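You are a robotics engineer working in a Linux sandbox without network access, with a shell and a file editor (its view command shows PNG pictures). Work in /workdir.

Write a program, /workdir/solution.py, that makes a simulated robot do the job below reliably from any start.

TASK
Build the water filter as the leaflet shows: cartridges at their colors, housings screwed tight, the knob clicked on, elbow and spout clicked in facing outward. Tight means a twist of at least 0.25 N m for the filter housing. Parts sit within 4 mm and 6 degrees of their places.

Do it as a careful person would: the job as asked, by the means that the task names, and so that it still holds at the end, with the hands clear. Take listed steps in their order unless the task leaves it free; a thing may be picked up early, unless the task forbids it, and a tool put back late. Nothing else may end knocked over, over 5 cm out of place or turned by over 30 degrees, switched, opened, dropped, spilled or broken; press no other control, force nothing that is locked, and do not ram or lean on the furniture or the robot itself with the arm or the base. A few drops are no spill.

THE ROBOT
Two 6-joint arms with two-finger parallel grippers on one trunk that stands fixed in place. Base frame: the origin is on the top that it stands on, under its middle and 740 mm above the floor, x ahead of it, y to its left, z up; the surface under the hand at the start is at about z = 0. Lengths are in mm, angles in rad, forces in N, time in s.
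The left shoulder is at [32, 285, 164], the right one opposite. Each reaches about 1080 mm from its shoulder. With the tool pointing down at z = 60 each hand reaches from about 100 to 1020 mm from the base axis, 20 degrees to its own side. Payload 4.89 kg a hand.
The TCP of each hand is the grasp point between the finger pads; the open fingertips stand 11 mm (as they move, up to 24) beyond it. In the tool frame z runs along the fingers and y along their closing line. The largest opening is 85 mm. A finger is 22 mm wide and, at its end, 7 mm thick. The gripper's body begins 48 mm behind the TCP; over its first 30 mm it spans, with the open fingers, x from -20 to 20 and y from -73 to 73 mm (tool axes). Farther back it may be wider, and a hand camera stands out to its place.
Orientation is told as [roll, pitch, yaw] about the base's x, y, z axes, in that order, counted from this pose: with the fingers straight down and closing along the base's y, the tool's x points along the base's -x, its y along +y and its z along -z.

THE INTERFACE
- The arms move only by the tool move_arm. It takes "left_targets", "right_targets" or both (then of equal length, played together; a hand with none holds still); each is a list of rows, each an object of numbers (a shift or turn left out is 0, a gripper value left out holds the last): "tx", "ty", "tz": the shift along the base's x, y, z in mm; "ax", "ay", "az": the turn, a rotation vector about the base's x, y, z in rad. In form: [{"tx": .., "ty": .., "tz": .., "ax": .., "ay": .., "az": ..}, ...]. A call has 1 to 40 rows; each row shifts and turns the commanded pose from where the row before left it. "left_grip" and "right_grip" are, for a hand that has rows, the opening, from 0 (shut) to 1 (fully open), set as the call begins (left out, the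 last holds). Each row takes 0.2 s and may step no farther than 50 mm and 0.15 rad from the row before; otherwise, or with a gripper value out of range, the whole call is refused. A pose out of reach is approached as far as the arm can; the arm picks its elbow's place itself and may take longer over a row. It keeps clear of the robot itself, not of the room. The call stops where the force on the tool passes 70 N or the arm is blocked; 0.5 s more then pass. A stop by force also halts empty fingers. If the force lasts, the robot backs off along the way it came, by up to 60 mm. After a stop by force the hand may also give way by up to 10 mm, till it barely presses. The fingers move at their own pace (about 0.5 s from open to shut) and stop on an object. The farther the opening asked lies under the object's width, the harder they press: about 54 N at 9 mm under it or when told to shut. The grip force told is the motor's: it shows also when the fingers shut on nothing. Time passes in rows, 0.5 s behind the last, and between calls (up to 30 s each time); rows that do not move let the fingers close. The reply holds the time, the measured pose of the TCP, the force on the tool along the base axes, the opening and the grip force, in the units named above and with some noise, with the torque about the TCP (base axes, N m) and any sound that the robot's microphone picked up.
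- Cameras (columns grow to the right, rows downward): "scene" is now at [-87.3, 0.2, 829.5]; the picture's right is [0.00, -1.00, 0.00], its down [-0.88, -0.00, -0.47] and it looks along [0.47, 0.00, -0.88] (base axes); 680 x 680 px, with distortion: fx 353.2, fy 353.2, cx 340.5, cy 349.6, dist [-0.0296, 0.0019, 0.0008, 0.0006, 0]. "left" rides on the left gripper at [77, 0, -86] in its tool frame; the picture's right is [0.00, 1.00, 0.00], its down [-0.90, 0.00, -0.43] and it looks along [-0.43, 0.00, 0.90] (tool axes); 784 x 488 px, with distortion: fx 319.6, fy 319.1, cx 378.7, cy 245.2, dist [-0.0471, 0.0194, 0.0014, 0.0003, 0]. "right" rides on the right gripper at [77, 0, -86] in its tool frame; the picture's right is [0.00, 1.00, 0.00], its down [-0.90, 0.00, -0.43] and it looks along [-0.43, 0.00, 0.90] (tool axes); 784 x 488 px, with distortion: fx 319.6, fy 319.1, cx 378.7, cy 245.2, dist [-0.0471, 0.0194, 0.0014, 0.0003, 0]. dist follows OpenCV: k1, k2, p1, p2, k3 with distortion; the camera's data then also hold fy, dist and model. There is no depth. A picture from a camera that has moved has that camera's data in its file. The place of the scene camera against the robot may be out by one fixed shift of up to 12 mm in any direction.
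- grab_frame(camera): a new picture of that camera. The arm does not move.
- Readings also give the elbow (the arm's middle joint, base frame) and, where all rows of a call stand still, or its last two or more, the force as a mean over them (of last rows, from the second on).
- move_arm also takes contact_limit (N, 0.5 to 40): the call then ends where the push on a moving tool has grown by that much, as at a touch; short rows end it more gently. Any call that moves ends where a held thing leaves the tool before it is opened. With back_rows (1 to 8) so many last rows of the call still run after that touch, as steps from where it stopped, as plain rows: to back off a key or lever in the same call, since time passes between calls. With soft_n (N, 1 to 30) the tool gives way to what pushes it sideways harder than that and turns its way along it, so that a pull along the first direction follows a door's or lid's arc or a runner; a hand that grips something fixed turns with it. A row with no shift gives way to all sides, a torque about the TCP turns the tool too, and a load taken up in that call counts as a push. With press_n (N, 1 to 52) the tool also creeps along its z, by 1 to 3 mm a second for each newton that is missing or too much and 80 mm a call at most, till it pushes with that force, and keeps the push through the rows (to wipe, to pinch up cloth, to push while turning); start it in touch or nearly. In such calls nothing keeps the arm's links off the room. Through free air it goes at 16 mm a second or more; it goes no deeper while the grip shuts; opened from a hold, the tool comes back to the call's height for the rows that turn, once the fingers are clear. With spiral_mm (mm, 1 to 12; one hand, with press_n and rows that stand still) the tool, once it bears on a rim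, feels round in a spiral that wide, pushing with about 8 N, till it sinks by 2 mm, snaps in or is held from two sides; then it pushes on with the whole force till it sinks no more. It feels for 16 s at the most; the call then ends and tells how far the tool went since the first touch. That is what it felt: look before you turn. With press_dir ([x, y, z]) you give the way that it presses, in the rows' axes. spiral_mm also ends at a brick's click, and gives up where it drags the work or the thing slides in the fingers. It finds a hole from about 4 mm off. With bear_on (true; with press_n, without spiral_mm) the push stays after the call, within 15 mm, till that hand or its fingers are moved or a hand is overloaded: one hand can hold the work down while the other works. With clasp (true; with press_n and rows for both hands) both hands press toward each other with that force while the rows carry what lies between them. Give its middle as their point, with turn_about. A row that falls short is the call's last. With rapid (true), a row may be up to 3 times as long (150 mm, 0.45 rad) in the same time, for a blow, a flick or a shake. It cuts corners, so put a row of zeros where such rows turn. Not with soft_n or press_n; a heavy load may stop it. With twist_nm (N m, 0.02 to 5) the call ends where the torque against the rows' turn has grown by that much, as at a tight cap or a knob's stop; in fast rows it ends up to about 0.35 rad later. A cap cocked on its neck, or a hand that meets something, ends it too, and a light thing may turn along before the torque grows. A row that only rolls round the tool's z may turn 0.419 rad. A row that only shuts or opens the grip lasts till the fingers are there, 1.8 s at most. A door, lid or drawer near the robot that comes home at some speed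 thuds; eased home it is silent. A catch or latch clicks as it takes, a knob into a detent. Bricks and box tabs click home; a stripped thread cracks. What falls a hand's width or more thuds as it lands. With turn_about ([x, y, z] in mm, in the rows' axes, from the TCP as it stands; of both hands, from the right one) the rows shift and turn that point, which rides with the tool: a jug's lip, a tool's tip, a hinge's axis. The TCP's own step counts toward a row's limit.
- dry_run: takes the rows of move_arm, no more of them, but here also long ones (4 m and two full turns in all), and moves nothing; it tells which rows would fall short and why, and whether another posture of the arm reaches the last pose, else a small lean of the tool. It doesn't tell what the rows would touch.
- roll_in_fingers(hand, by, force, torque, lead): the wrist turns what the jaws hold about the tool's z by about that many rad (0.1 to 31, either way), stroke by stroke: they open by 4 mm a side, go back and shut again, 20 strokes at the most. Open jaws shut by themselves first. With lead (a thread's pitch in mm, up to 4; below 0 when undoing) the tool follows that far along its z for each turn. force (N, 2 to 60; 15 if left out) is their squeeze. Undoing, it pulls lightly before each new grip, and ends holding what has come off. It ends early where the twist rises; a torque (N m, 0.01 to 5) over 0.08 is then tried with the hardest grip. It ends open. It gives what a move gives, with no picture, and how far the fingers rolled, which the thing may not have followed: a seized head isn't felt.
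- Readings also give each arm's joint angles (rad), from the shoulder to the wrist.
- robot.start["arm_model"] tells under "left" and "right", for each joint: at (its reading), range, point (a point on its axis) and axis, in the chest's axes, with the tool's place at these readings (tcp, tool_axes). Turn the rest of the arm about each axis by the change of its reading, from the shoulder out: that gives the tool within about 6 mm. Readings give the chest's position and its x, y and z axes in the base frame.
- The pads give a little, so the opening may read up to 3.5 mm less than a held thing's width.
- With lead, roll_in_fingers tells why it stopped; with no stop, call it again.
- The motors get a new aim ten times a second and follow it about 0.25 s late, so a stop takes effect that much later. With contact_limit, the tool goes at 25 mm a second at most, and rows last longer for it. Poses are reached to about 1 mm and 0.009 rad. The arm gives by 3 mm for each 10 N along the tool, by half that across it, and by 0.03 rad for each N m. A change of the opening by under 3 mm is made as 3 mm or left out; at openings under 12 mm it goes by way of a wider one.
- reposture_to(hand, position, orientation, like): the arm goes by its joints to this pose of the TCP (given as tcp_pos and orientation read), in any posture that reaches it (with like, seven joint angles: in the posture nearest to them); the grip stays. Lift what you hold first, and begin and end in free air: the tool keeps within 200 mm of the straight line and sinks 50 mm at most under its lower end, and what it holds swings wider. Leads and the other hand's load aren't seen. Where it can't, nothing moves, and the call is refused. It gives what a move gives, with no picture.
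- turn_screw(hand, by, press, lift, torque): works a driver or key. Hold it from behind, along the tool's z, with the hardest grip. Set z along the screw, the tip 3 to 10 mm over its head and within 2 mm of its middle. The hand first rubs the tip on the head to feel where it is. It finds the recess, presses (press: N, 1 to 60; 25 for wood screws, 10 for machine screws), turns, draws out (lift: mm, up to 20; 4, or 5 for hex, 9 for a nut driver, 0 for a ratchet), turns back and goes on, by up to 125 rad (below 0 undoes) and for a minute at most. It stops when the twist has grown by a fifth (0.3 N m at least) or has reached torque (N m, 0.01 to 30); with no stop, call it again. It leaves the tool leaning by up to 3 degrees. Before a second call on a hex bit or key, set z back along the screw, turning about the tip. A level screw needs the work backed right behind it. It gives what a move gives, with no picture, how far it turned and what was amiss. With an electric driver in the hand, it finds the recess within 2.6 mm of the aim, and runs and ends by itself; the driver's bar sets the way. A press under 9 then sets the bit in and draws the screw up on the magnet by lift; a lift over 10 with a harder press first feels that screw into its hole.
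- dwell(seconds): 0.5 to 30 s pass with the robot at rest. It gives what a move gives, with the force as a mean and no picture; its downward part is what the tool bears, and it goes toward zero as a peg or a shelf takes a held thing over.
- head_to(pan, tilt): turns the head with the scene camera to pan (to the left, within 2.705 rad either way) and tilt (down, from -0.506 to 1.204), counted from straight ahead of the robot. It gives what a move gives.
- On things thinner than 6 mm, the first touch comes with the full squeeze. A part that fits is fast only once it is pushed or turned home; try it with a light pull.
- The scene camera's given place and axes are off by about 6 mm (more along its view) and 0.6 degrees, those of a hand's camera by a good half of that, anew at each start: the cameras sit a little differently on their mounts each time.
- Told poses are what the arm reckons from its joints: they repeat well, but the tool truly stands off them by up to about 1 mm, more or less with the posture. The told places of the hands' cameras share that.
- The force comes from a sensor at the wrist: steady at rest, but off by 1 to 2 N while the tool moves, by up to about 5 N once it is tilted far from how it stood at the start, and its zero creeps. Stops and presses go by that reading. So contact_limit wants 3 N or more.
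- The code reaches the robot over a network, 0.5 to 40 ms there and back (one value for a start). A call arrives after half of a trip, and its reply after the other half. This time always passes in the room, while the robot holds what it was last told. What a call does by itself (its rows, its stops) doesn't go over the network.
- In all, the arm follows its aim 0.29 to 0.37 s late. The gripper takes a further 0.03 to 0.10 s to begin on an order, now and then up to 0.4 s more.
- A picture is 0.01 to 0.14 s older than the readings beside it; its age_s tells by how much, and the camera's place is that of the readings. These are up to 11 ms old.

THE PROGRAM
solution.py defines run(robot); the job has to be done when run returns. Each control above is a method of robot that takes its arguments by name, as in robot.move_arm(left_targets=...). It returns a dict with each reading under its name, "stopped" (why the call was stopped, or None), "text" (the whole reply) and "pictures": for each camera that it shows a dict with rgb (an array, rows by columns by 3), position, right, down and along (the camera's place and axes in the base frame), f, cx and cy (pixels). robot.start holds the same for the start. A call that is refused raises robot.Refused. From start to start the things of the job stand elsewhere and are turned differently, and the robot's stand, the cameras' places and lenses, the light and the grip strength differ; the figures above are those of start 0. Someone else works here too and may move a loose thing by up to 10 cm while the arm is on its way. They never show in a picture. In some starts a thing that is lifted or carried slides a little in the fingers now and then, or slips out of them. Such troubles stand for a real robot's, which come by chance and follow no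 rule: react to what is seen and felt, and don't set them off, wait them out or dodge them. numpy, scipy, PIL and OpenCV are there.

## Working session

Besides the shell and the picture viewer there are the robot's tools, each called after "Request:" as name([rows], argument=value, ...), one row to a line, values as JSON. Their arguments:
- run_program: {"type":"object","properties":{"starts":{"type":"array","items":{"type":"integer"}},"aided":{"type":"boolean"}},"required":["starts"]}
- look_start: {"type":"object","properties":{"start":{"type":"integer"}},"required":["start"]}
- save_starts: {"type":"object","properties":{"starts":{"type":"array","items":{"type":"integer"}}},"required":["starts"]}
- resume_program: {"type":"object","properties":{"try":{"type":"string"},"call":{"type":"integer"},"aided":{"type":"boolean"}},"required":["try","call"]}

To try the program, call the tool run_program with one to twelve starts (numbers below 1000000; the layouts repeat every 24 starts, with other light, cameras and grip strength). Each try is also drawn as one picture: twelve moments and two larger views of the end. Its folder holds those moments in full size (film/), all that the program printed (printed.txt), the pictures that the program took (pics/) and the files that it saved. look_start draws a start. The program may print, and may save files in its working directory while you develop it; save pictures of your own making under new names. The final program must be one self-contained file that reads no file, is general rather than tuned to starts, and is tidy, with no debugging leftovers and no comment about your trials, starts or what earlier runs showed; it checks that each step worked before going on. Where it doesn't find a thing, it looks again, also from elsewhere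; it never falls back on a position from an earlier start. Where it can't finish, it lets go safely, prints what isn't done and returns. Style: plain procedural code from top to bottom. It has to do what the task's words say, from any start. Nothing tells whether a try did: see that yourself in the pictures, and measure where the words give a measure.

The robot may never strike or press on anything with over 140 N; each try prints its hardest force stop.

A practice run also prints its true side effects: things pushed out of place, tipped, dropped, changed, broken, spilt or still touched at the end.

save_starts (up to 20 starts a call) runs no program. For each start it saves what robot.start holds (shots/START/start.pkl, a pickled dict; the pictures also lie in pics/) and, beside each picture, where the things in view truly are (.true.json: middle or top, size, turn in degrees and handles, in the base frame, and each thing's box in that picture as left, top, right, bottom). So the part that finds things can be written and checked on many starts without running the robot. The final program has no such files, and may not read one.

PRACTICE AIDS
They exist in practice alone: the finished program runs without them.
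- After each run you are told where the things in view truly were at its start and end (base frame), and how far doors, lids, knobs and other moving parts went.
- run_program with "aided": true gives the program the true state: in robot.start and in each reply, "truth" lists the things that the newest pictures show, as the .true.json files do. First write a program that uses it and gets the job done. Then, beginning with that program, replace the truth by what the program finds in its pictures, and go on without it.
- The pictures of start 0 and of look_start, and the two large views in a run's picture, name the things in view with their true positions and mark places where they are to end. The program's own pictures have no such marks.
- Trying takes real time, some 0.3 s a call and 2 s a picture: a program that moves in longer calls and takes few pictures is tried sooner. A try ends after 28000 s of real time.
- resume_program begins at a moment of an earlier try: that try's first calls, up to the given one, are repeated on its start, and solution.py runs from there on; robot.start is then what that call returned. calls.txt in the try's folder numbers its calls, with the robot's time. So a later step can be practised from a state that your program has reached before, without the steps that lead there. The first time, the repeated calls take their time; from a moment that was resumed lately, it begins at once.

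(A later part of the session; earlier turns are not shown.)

```bash
cd /workdir && ls && cat src/10_geometry.py
```

```text
dev
pics
runs
shots
solution.py
src
start0
view
"""Builds the water filter in the leaflet's order: elbow, seal rings, cartridges, housings, knob, spout.

Lengths are in mm and angles in rad. A pose is a 4 x 4 matrix. A part's frame has its origin at the
middle of its foot, z up its axis and x along its nozzle or hook. All that is known about the robot
and the things on the table is kept in one dict, called job.
"""
import itertools

import cv2
import numpy as np
from scipy.spatial.transform import Rotation


# ---------------------------------------------------------------- poses

def pose(position=(0, 0, 0), turn=(0, 0, 0)):
    """The pose with this position and rotation vector."""
    frame = np.eye(4)
    frame[:3, :3] = Rotation.from_rotvec(turn).as_matrix()
    frame[:3, 3] = position
    return frame


def spin(angle):
    return pose(turn=(0, 0, angle))


def pitch(angle):
    return pose(turn=(0, angle, 0))


def shifted(frame, shift):
    moved = frame.copy()
    moved[..., :3, 3] += shift
    return moved


def raised(frame, height):
    return shifted(frame, (0, 0, height))


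def inverse(frame):
    return np.linalg.inv(frame)


def carried(frame, points):
    """Points given in a frame (or in each of several frames), in that frame's parent."""
    return np.asarray(points, float) @ np.swapaxes(frame[..., :3, :3], -1, -2) + frame[..., None, :3, 3]


def turn_between(first, second):
    return Rotation.from_matrix(second[:3, :3] @ first[:3, :3].T).as_rotvec()


def length(vectors):
    return np.sqrt(np.sum(np.square(vectors), axis=-1))


def unit(vectors):
    return vectors / np.maximum(length(vectors), 1e-9)[..., None]


def heading(vector):
    return np.arctan2(vector[1], vector[0])


def wrapped(angle):
    return (angle + np.pi) % (2 * np.pi) - np.pi


def circle(count):
    return np.arange(count) * 2 * np.pi / count


def line(first, second, step=5.0, turn=0.05):
    """Poses on the straight way from one pose to another, without the first."""
    shift, rotation = second[:3, 3] - first[:3, 3], turn_between(first, second)
    count = int(max(1, np.ceil(length(shift) / step), np.ceil(length(rotation) / turn)))
    share = np.arange(1, count + 1)[:, None] / count
    frames = np.tile(first, (count, 1, 1))
    frames[:, :3, :3] = Rotation.from_rotvec(share * rotation).as_matrix() @ first[:3, :3]
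    return shifted(frames, share * shift)
```

```bash
cd /workdir && cat src/20_shapes.py src/30_arm.py
```

```text
# ---------------------------------------------------------------- the shapes of the things

def turned(colour, profile, at=(0, 0, 0), axis=(0, 0, 1), bore=0.0, rims=True):
    """A round solid, from its (height, radius) profile along an axis."""
    heights, radii = np.array(profile, float).T
    return dict(colour=colour, heights=heights, radii=radii, at=np.array(at, float),
                axis=unit(np.array(axis, float)), bore=bore, rims=rims)


def block(colour, low, high):
    return dict(colour=colour, low=np.array(low, float), high=np.array(high, float))


def tube(colour, points, radius):
    return [turned(colour, [(0, radius), (length(b - a), radius)], a, b - a, rims=False)
            for a, b in zip(points, points[1:])]


def cartridge(colour):
    return [turned(colour, [(1, 18.6), (88.8, 18.6), (90, 17.4)])]


# Places on the base, whose x runs from the inlet to the outlet.
DECK, SOCKET_TOP, STEM_TOP, BOSS_TOP, PEG_TOP = 30.0, 45.0, 40.5, 49.0, 65.0
INLET, OUTLET, STEM = (-162.0, 0.0), (152.0, 24.0), (152.0, -26.0)
BOSSES = [(-100.0, 0.0), (-10.0, 0.0), (80.0, 0.0)]
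CARTRIDGES = ["white cartridge", "black cartridge", "green cartridge"]
PIN = 14.0
HOOK = np.array([(0, 0, 88)] + [(33 - 33 * np.cos(a), 0, 124 + 33 * np.sin(a)) for a in np.linspace(0, np.pi, 7)]
                + [(66, 0, 114)])

SHAPES = {
    "base": [block("white", (-184.4, -51.4, 1), (184.4, 51.4, 28.6)),
             turned("white", [(DECK, 4), (STEM_TOP, 4)], STEM + (0,))]
            + [turned("grey", [(DECK, 20.7), (46, 20.7), (BOSS_TOP, 18.5)], at + (0,)) for at in BOSSES]
            + [turned("grey", [(48, 6.5), (62.5, 6.5), (PEG_TOP, 4.5)], at + (0,)) for at in BOSSES]
            + [turned("grey", [(DECK, 12), (SOCKET_TOP, 12)], at + (0,)) for at in (INLET, OUTLET)],
    "elbow": [turned("blue", [(0, 3.5), (1.2, 4.7), (PIN + 0.5, 4.7)]),
              turned("blue", [(PIN, 11), (42.5, 11), (45, 8.5)]),
              turned("white", [(9.5, 7.1), (20.6, 7.1)], (0, 0, 33), (1, 0, 0)),
              turned("white", [(20.2, 5.3), (28.8, 4.8)], (0, 0, 33), (1, 0, 0))],
    "ring": [turned("red", [(1.2, 27), (3.8, 27)], bore=21.9)],
    "white cartridge": cartridge("white"),
    "black cartridge": cartridge("black"),
    "green cartridge": cartridge("green"),
    "housing": [turned("blue", [(0, 27.9), (16.6, 27.9)], bore=22.5),
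                turned("clear", [(16.6, 25), (92.6, 25)], rims=False),
                turned("blue", [(92.6, 26.7), (112, 26.7), (113.5, 25.2)])],
    "knob": [turned("black", [(0, 13), (20, 13), (21.5, 11.5)])],
    "spout": [turned("metal", [(0, 4.7), (PIN + 0.5, 4.7)]),
              turned("metal", [(PIN, 14), (18, 14)]),
              turned("metal", [(17.5, 9), (86, 9), (89, 4.5)])] + tube("metal", HOOK, 4.2),
    "holder": [block("wood", (-55, -26, 0), (55, 26, 22))],
    "rest": [block("wood", (-110, -11, 0), (110, 11, 12))],
}


def distance_to(solids, points, hollow=False):
    """How far points, given in a thing's frame, lie outside its solids (below 0: inside)."""
    nearest = np.full(points.shape[:-1], np.inf)
    for solid in solids:
        if "low" in solid:
            beyond = np.maximum(solid["low"] - points, points - solid["high"])
        else:
            offset = points - solid["at"]
            height = offset @ solid["axis"]
            radius = np.sqrt(np.maximum(np.sum(offset * offset, axis=-1) - height ** 2, 0))
            across = radius - np.interp(height, solid["heights"], solid["radii"])
            if hollow and solid["bore"]:
                across = np.maximum(across, solid["bore"] - radius)
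            beyond = np.stack([across, np.maximum(solid["heights"][0] - height, height - solid["heights"][-1])], -1)
        nearest = np.minimum(nearest, length(np.maximum(beyond, 0)) + np.minimum(beyond.max(axis=-1), 0))
    return nearest


# ---------------------------------------------------------------- the arms

SIDE = {"left": 1.0, "right": -1.0}
OTHER = {"left": "right", "right": "left"}
DOWN = np.diag([-1.0, 1.0, -1.0, 1.0])
UP = np.array([0.0, 0.0, 1.0])
# The left arm's measures; the right arm is its mirror image.
SHOULDER = np.array([60.0, 420.0, 164.0])
UPPER_ARM, FOREARM, WRIST_ASIDE, WRIST_AHEAD, HAND_LENGTH = 425.0, 392.0, 134.0, 100.0, 242.0
JOINT_LOW = np.array([-1.6, -1.3, 0.35, -1.05, 0.3, -3.0])
JOINT_HIGH = np.array([1.6, 1.6, 2.86, 4.6, 2.6, 3.0])
FULL_OPENING = 85.0


def joints_for(hand, tools):
    """The six joint angles for tool poses, elbow up; nan where a pose is out of reach."""
    mirror = np.array([1, SIDE[hand], 1])
    tool_x, tool_z = tools[..., :3, 0] * mirror, tools[..., :3, 2] * mirror
    wrist = tools[..., :3, 3] * mirror - SHOULDER - HAND_LENGTH * tool_z
    with np.errstate(invalid="ignore", divide="ignore"):
        bearing = np.arctan2(wrist[..., 1], wrist[..., 0]) + np.arcsin(WRIST_ASIDE / length(wrist[..., :2]))
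        ahead = np.stack([np.cos(bearing), np.sin(bearing), 0 * bearing], -1)
        aside = np.cross(UP, ahead)
        link = np.cross(tool_z, aside)
        bend = np.arctan2(length(link), -np.sum(tool_z * aside, -1))
        link = unit(link)
        end = wrist - WRIST_AHEAD * link
        out, up = np.sum(end * ahead, -1), end[..., 2]
        elbow = np.arccos((out ** 2 + up ** 2 - UPPER_ARM ** 2 - FOREARM ** 2) / (2 * UPPER_ARM * FOREARM))
        lift = np.arctan2(out, up) - np.arctan2(FOREARM * np.sin(elbow), UPPER_ARM + FOREARM * np.cos(elbow))
        nod = lift + elbow + np.arctan2(link[..., 2], np.sum(link * ahead, -1))
        roll = np.arctan2(np.sum(np.cross(tool_z, link) * tool_x, -1), -np.sum(link * tool_x, -1))
        joints = np.stack([-bearing, lift, elbow, nod, bend, roll], -1)
        joints[~np.all((joints > JOINT_LOW) & (joints < JOINT_HIGH), -1)] = np.nan
    return joints


def arm_at(hand, joints):
    """For rows of joint angles: the tool poses, and spheres (centres, radii) that fill the arm up to the hand."""
    swing, lift, elbow, nod, bend, roll = np.atleast_2d(joints).T[..., None]
    ahead = np.hstack([np.cos(swing), -np.sin(swing), 0 * swing])
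    aside = np.cross(UP, ahead)
    knee = SHOULDER + UPPER_ARM * (np.sin(lift) * ahead + np.cos(lift) * UP)
    end = knee + FOREARM * (np.sin(lift + elbow) * ahead + np.cos(lift + elbow) * UP)
    link = np.cos(lift + elbow - nod) * ahead - np.sin(lift + elbow - nod) * UP
    wrist = end - WRIST_ASIDE * aside + WRIST_AHEAD * link
    tool_z = -np.cos(bend) * aside - np.sin(bend) * np.cross(link, aside)
    tool_x = -np.cos(roll) * link + np.sin(roll) * np.cross(tool_z, link)
    mirror = np.array([1, SIDE[hand], 1])
    tools = np.tile(np.eye(4), (len(swing), 1, 1))
    tools[:, :3, 0], tools[:, :3, 2] = tool_x * mirror, tool_z * mirror
    tools[:, :3, 1] = np.cross(tools[:, :3, 2], tools[:, :3, 0])
    tools[:, :3, 3] = (wrist + HAND_LENGTH * tool_z) * mirror
    rods = [(SHOULDER - 140 * UP + 0 * aside, SHOULDER + 0 * aside, 72, 4),
            (SHOULDER - 80 * aside, SHOULDER - 185 * aside, 82, 5),
            (SHOULDER - 138 * aside, knee - 138 * aside, 58, 8),
            (knee - 150 * aside, knee, 66, 4),
            (knee, end, 46, 9),
            (end + 20 * aside, end - 100 * aside, 44, 4),
            (wrist - (WRIST_AHEAD + 20) * link, wrist - 20 * tool_z, 44, 4)]
    centres, radii = spheres_along(rods)
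    return tools, centres * mirror, radii


def spheres_along(rods):
    """The centres and radii of spheres strung along rods (one end, other end, radius, count)."""
    return (np.concatenate([np.linspace(a, b, count, axis=-2) for a, b, _, count in rods], axis=-2),
            np.concatenate([np.full(count, float(radius)) for _, _, radius, count in rods]))


def fingertip(opening):
    """How far the fingertips stand beyond the TCP; the fingers swing on links."""
    return np.sqrt(57.5 ** 2 - (opening / 2 - 5.6) ** 2) - 32.8


def hand_spheres(opening):
    """Spheres that fill a hand, in its tool frame."""
    half, tip = opening / 2, fingertip(opening)
    finger = [((x, half + 3.75, tip - 3.3), (x, half + 3.75, tip - 34), 3.75, 6) for x in (-7.7, 0, 7.7)]
    for x in (-1, 1):
        finger += [((5 * x, half + 7, tip - 12), (5 * x, half + 7, tip - 36), 6.5, 4),
                   ((5 * x, half + 13, tip - 40), (5 * x, half + 23, tip - 52), 10, 2),
                   ((10 * x, half + 9, tip - 46), (10 * x, 16, -72), 10, 5)]
    finger += [((0, half + 23, tip - 56), (0, 49 + opening / 7, -62 - opening / 3.5), 15, 3)]
    centres, radii = spheres_along(finger)
    body = spheres_along([((0, -9, -68), (0, 9, -68), 21, 2), ((0, -28, -88), (0, 28, -88), 22, 3),
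                          ((0, 0, -125), (0, 0, -290), 42, 6), ((-38, 0, -96), (-38, 0, -108), 24, 2),
                          ((82, -6, -100), (82, 6, -100), 28, 2), ((45, 0, -122), (60, 0, -118), 18, 2)])
    return np.vstack([centres, centres * (1, -1, 1), body[0]]), np.hstack([radii, radii, body[1]])
```

```bash
cd /workdir && cat dev/xlib.py dev/load.py dev/mk.sh dev/cam.py dev/tab.py dev/mont.py; ls dev shots/0 shots/0/pics runs | head -120
```

```text
import pickle
np.set_printoptions(precision=2, suppress=True, linewidth=170)
D=np.radians
S={}
def note(r):
    S['r']=r
    if 'truth' in r: S['truth']=r['truth']
    return r
def tool(h):
    r=S['r'];T=np.eye(4);T[:3,:3]=Rotation.from_euler('xyz',r[h+'_orientation']).as_matrix();T=T@DOWN;T[:3,3]=r[h+'_tcp_pos'];return T
def qs(h): return np.delete(S['r'][h+'_joint angles'],2)
def rows(h,Ts):
    out=[];a=tool(h)
    for b in Ts:
        out.append(dict(zip(('tx','ty','tz','ax','ay','az'),map(float,np.r_[b[:3,3]-a[:3,3],turn_between(a,b)]))));a=b
    return out
def rep(h,tag,T=None):
    r=S['r'];c=tool(h)
    extra=[l for l in r['text'].split('\n') if not any(l.startswith(k) for k in ('t:','left_','right_','chest','head','left joints','right joints','stopped','hardest','stops so'))]
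    print(tag,'t',r['t'],c[:3,3],'' if T is None else ('err',c[:3,3]-T[:3,3],np.degrees(turn_between(T,c))),'F',r[h+'_force'],'M',r[h+'_torque'],'w',r[h+'_gripper_width'],r[h+'_finger_force'],(r['stopped'] or '')[:160],extra or '')
def follow(h,Ts,tag='',grip=None,**kw):
    R=rows(h,Ts)
    while R:
        a={h+'_targets':R[:40]};R=R[40:]
        if grip is not None: a[h+'_grip']=grip/85
        r=note(S['robot'].move_arm(**a,**kw))
        if r['stopped']: break
    if tag: rep(h,tag,Ts[-1])
    return r
def lin(h,T,tag='',step=30,turn=.1,**kw): return follow(h,line(tool(h),T,step,turn),tag,**kw)
def jgo(h,T,tag='',**kw):
    a=qs(h);b=joints_for(h,T);assert not np.isnan(b).any(),('no ik',T)
    for n in range(1,200):
        Ts=arm_at(h,np.linspace(a,b,n+1))[0]
        if all(length(x[:3,3]-y[:3,3])<42 and length(turn_between(x,y))<.13 for x,y in zip(Ts,Ts[1:])): break
    Ts[-1]=T
    return follow(h,Ts[1:],tag,**kw)
def grip(h,w,tag='grip'):
    r=note(S['robot'].move_arm(**{h+'_targets':[{}],h+'_grip':w/85}))
    if tag: rep(h,tag)
def fine(h,T,tag='fine'):
    for i in range(5):
        c=tool(h)
        if length(c[:3,3]-T[:3,3])<.45 and length(turn_between(c,T))<.005: break
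        lin(h,T)
    rep(h,tag+str(i),T)
def snap(cam,name):
    r=S['robot'].grab_frame(camera=cam)
    if 'truth' in r: S['truth']=r['truth']
    pickle.dump({'pic':r['pictures'][cam],'truth':r.get('truth'),'read':{k:v for k,v in S['r'].items() if k not in('pictures','truth')}},open(name+'.pkl','wb'))
def tr(name):
    for t in S.get('truth',[]):
        if name in t['name']: print('   truth',t['name'],t['centre'],'yaw',t['yaw'],'tilt',t['tilt'],t['foot_top_z'])
def press(h,tag,n=3,**kw):
    r=note(S['robot'].move_arm(**{h+'_targets':[{}]*n},**kw));rep(h,tag);return r
def begin(robot):
    S['robot']=robot;note(robot.start)
def frame(x,z,p):
    T=np.eye(4);z=unit(np.array(z,float));x=np.array(x,float);x=unit(x-(x@z)*z);T[:3,0]=x;T[:3,2]=z;T[:3,1]=np.cross(z,x);T[:3,3]=p;return T
def topdown(p,yaw): return pose(p,(0,0,yaw))@DOWN
def watch(h,target,dist,yaw,pit):
    T=spin(D(yaw))@pitch(-D(pit-25.5))@DOWN
    T[:3,3]=np.array(target)-dist*(T[:3,:3]@[-.4307,0,.9025])-T[:3,:3]@[77,0,-86];return T
def lying(p,head,slope,roll): return pose(p,(0,0,D(head)))@pitch(D(90+slope))@spin(D(roll))
BASE0=pose((177.3,-10.2,0),(0,0,D(88.9)))
def site(xy,z): return carried(BASE0,[xy+(z,)])[0]
def tiltgrasp(P,zc,alpha,w,low=1.5,back=0.0,xoff=0.0):
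    """tool pose for a lying part P: leaning alpha deg from vertical toward the part's top; lowest pad corner at height low under axis height zc"""
    a=P[:3,2].copy();a[2]=0;a=unit(a)
    z=-np.cos(D(alpha))*UP-np.sin(D(alpha))*a
    T=frame(UP,z,(0,0,0))
    c=carried(P,[(xoff,0,zc)])[0];c[2]=low
    T[:3,3]=c+11*T[:3,0]-fingertip(w)*z
    return T
def back(T,d): return shifted(T,-d*T[:3,2])
PARK=np.array([1.0,-.25,1.0,2.3,2.4,0])
def park(h): return jgo(h,arm_at(h,PARK)[0][0],'park '+h)
import glob,sys,pickle
for _f in sorted(glob.glob('/workdir/src/*.py')): exec(compile(open(_f).read(),_f,'exec'))
np.set_printoptions(precision=2, suppress=True, linewidth=170)
D=np.radians
cd /workdir; cat src/10* src/20* src/30* dev/xlib.py dev/$1 > solution.py
import numpy as np,cv2,pickle,json
def project(p,P):
    P=np.asarray(P,float)
    d=P-p['position']
    x=d@p['right'];y=d@p['down'];z=d@p['along']
    x=x/z;y=y/z
    k1,k2,p1,p2,k3=p['dist']
    r2=x*x+y*y
    s=1+k1*r2+k2*r2*r2+k3*r2**3
    xd=x*s+2*p1*x*y+p2*(r2+2*x*x); yd=y*s+p1*(r2+2*y*y)+2*p2*x*y
    return np.stack([p['f']*xd+p['cx'],p['fy']*yd+p['cy']],-1)
def ray(p,uv):
    K=np.array([[p['f'],0,p['cx']],[0,p['fy'],p['cy']],[0,0,1]])
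    n=cv2.undistortPointsIter(np.asarray(uv,float).reshape(-1,1,2),K,np.asarray(p['dist'],float),None,None,(3,30,1e-9)).reshape(-1,2)
    return n[:,:1]*p['right']+n[:,1:]*p['down']+p['along']
def onz(p,uv,z):
    d=ray(p,uv); return p['position']+d*((z-p['position'][2])/d[:,2])[:,None]
def warp(p,o,u,v,nu,nv):
    a,b=np.meshgrid(np.arange(nu),np.arange(nv))
    P=np.array(o)+a[...,None]*np.array(u)+b[...,None]*np.array(v)
    q=project(p,P).astype(np.float32)
    return cv2.remap(p['rgb'],q[...,0],q[...,1],cv2.INTER_CUBIC)
def start(s): return pickle.load(open(f'/workdir/shots/{s}/start.pkl','rb'))
def truth(s):
    th={}
    for c in ['scene','left','right']:
        for t in json.load(open(f'/workdir/shots/{s}/pics/000_{c}.true.json'))['things']:
            th[(t['name'],tuple(t['centre']))]=t
    return list(th.values())
import json,sys
for s in range(24):
    th={}
    L=[]
    for c in ['scene','left','right']:
        for t in json.load(open(f'shots/{s}/pics/000_{c}.true.json'))['things']:
            k=(t['name'],tuple(t['centre']))
            if k not in th: th[k]=t
    print('--- start',s)
    for k in sorted(th):
        t=th[k]
        print('  ',t['name'],t['centre'],t['size'],'yaw',t['yaw'],'tilt',t['tilt'],t['foot_top_z'],{a:b for a,b in t.items() if a not in('name','centre','size','yaw','tilt','foot_top_z','box')} or '')
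import sys,pickle,cv2,numpy as np
# usage: mont.py out cols scale rot180 files...
out,cols,scale,rot=sys.argv[1],int(sys.argv[2]),float(sys.argv[3]),int(sys.argv[4])
ims=[]
for f in sys.argv[5:]:
    im=pickle.load(open(f,'rb'))['pic']['rgb'][:,:,::-1].copy() if f.endswith('.pkl') else cv2.imread(f)
    if rot: im=im[::-1,::-1].copy()
    im=cv2.resize(im,None,fx=scale,fy=scale,interpolation=cv2.INTER_CUBIC if scale>1 else cv2.INTER_AREA)
    cv2.putText(im,f.split('/')[-1],(5,18),0,0.55,(0,255,255),1)
    ims.append(im)
H=max(i.shape[0] for i in ims);W=max(i.shape[1] for i in ims)
ims=[cv2.copyMakeBorder(i,0,H-i.shape[0],0,W-i.shape[1],0) for i in ims]
while len(ims)%cols: ims.append(np.zeros_like(ims[0]))
cv2.imwrite('/workdir/view/'+out+'.png',np.vstack([np.hstack(ims[i:i+cols]) for i in range(0,len(ims),cols)]))
dev:
basefit.pkl
cam.py
fit0.py
load.py
mk.sh
mont.py
t1.py
t2.py
t3.py
t4.py
t5.py
t6.py
t7.py
t8.py
t9.py
tab.py
x1.py
x2.py
x3.py
xlib.py

runs:
002_start1
004_start0
005_start0
006_start0
007_start0
008_start0
009_start0
010_start0
011_start0
012_start0
013_start0
014_start0
015_start0
016_start0
017_start0
018_start0
019_start0
020_start0
021_start0
022_start0
023_start0
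024_start0
025_start0
026_start0
027_start0
028_start0
029_start0
030_start0
031_start0

shots/0:
pics
start.pkl

shots/0/pics:
000_left.json
000_left.png
000_left.true.json
000_right.json
000_right.png
000_right.true.json
000_scene.json
000_scene.png
000_scene.true.json
```

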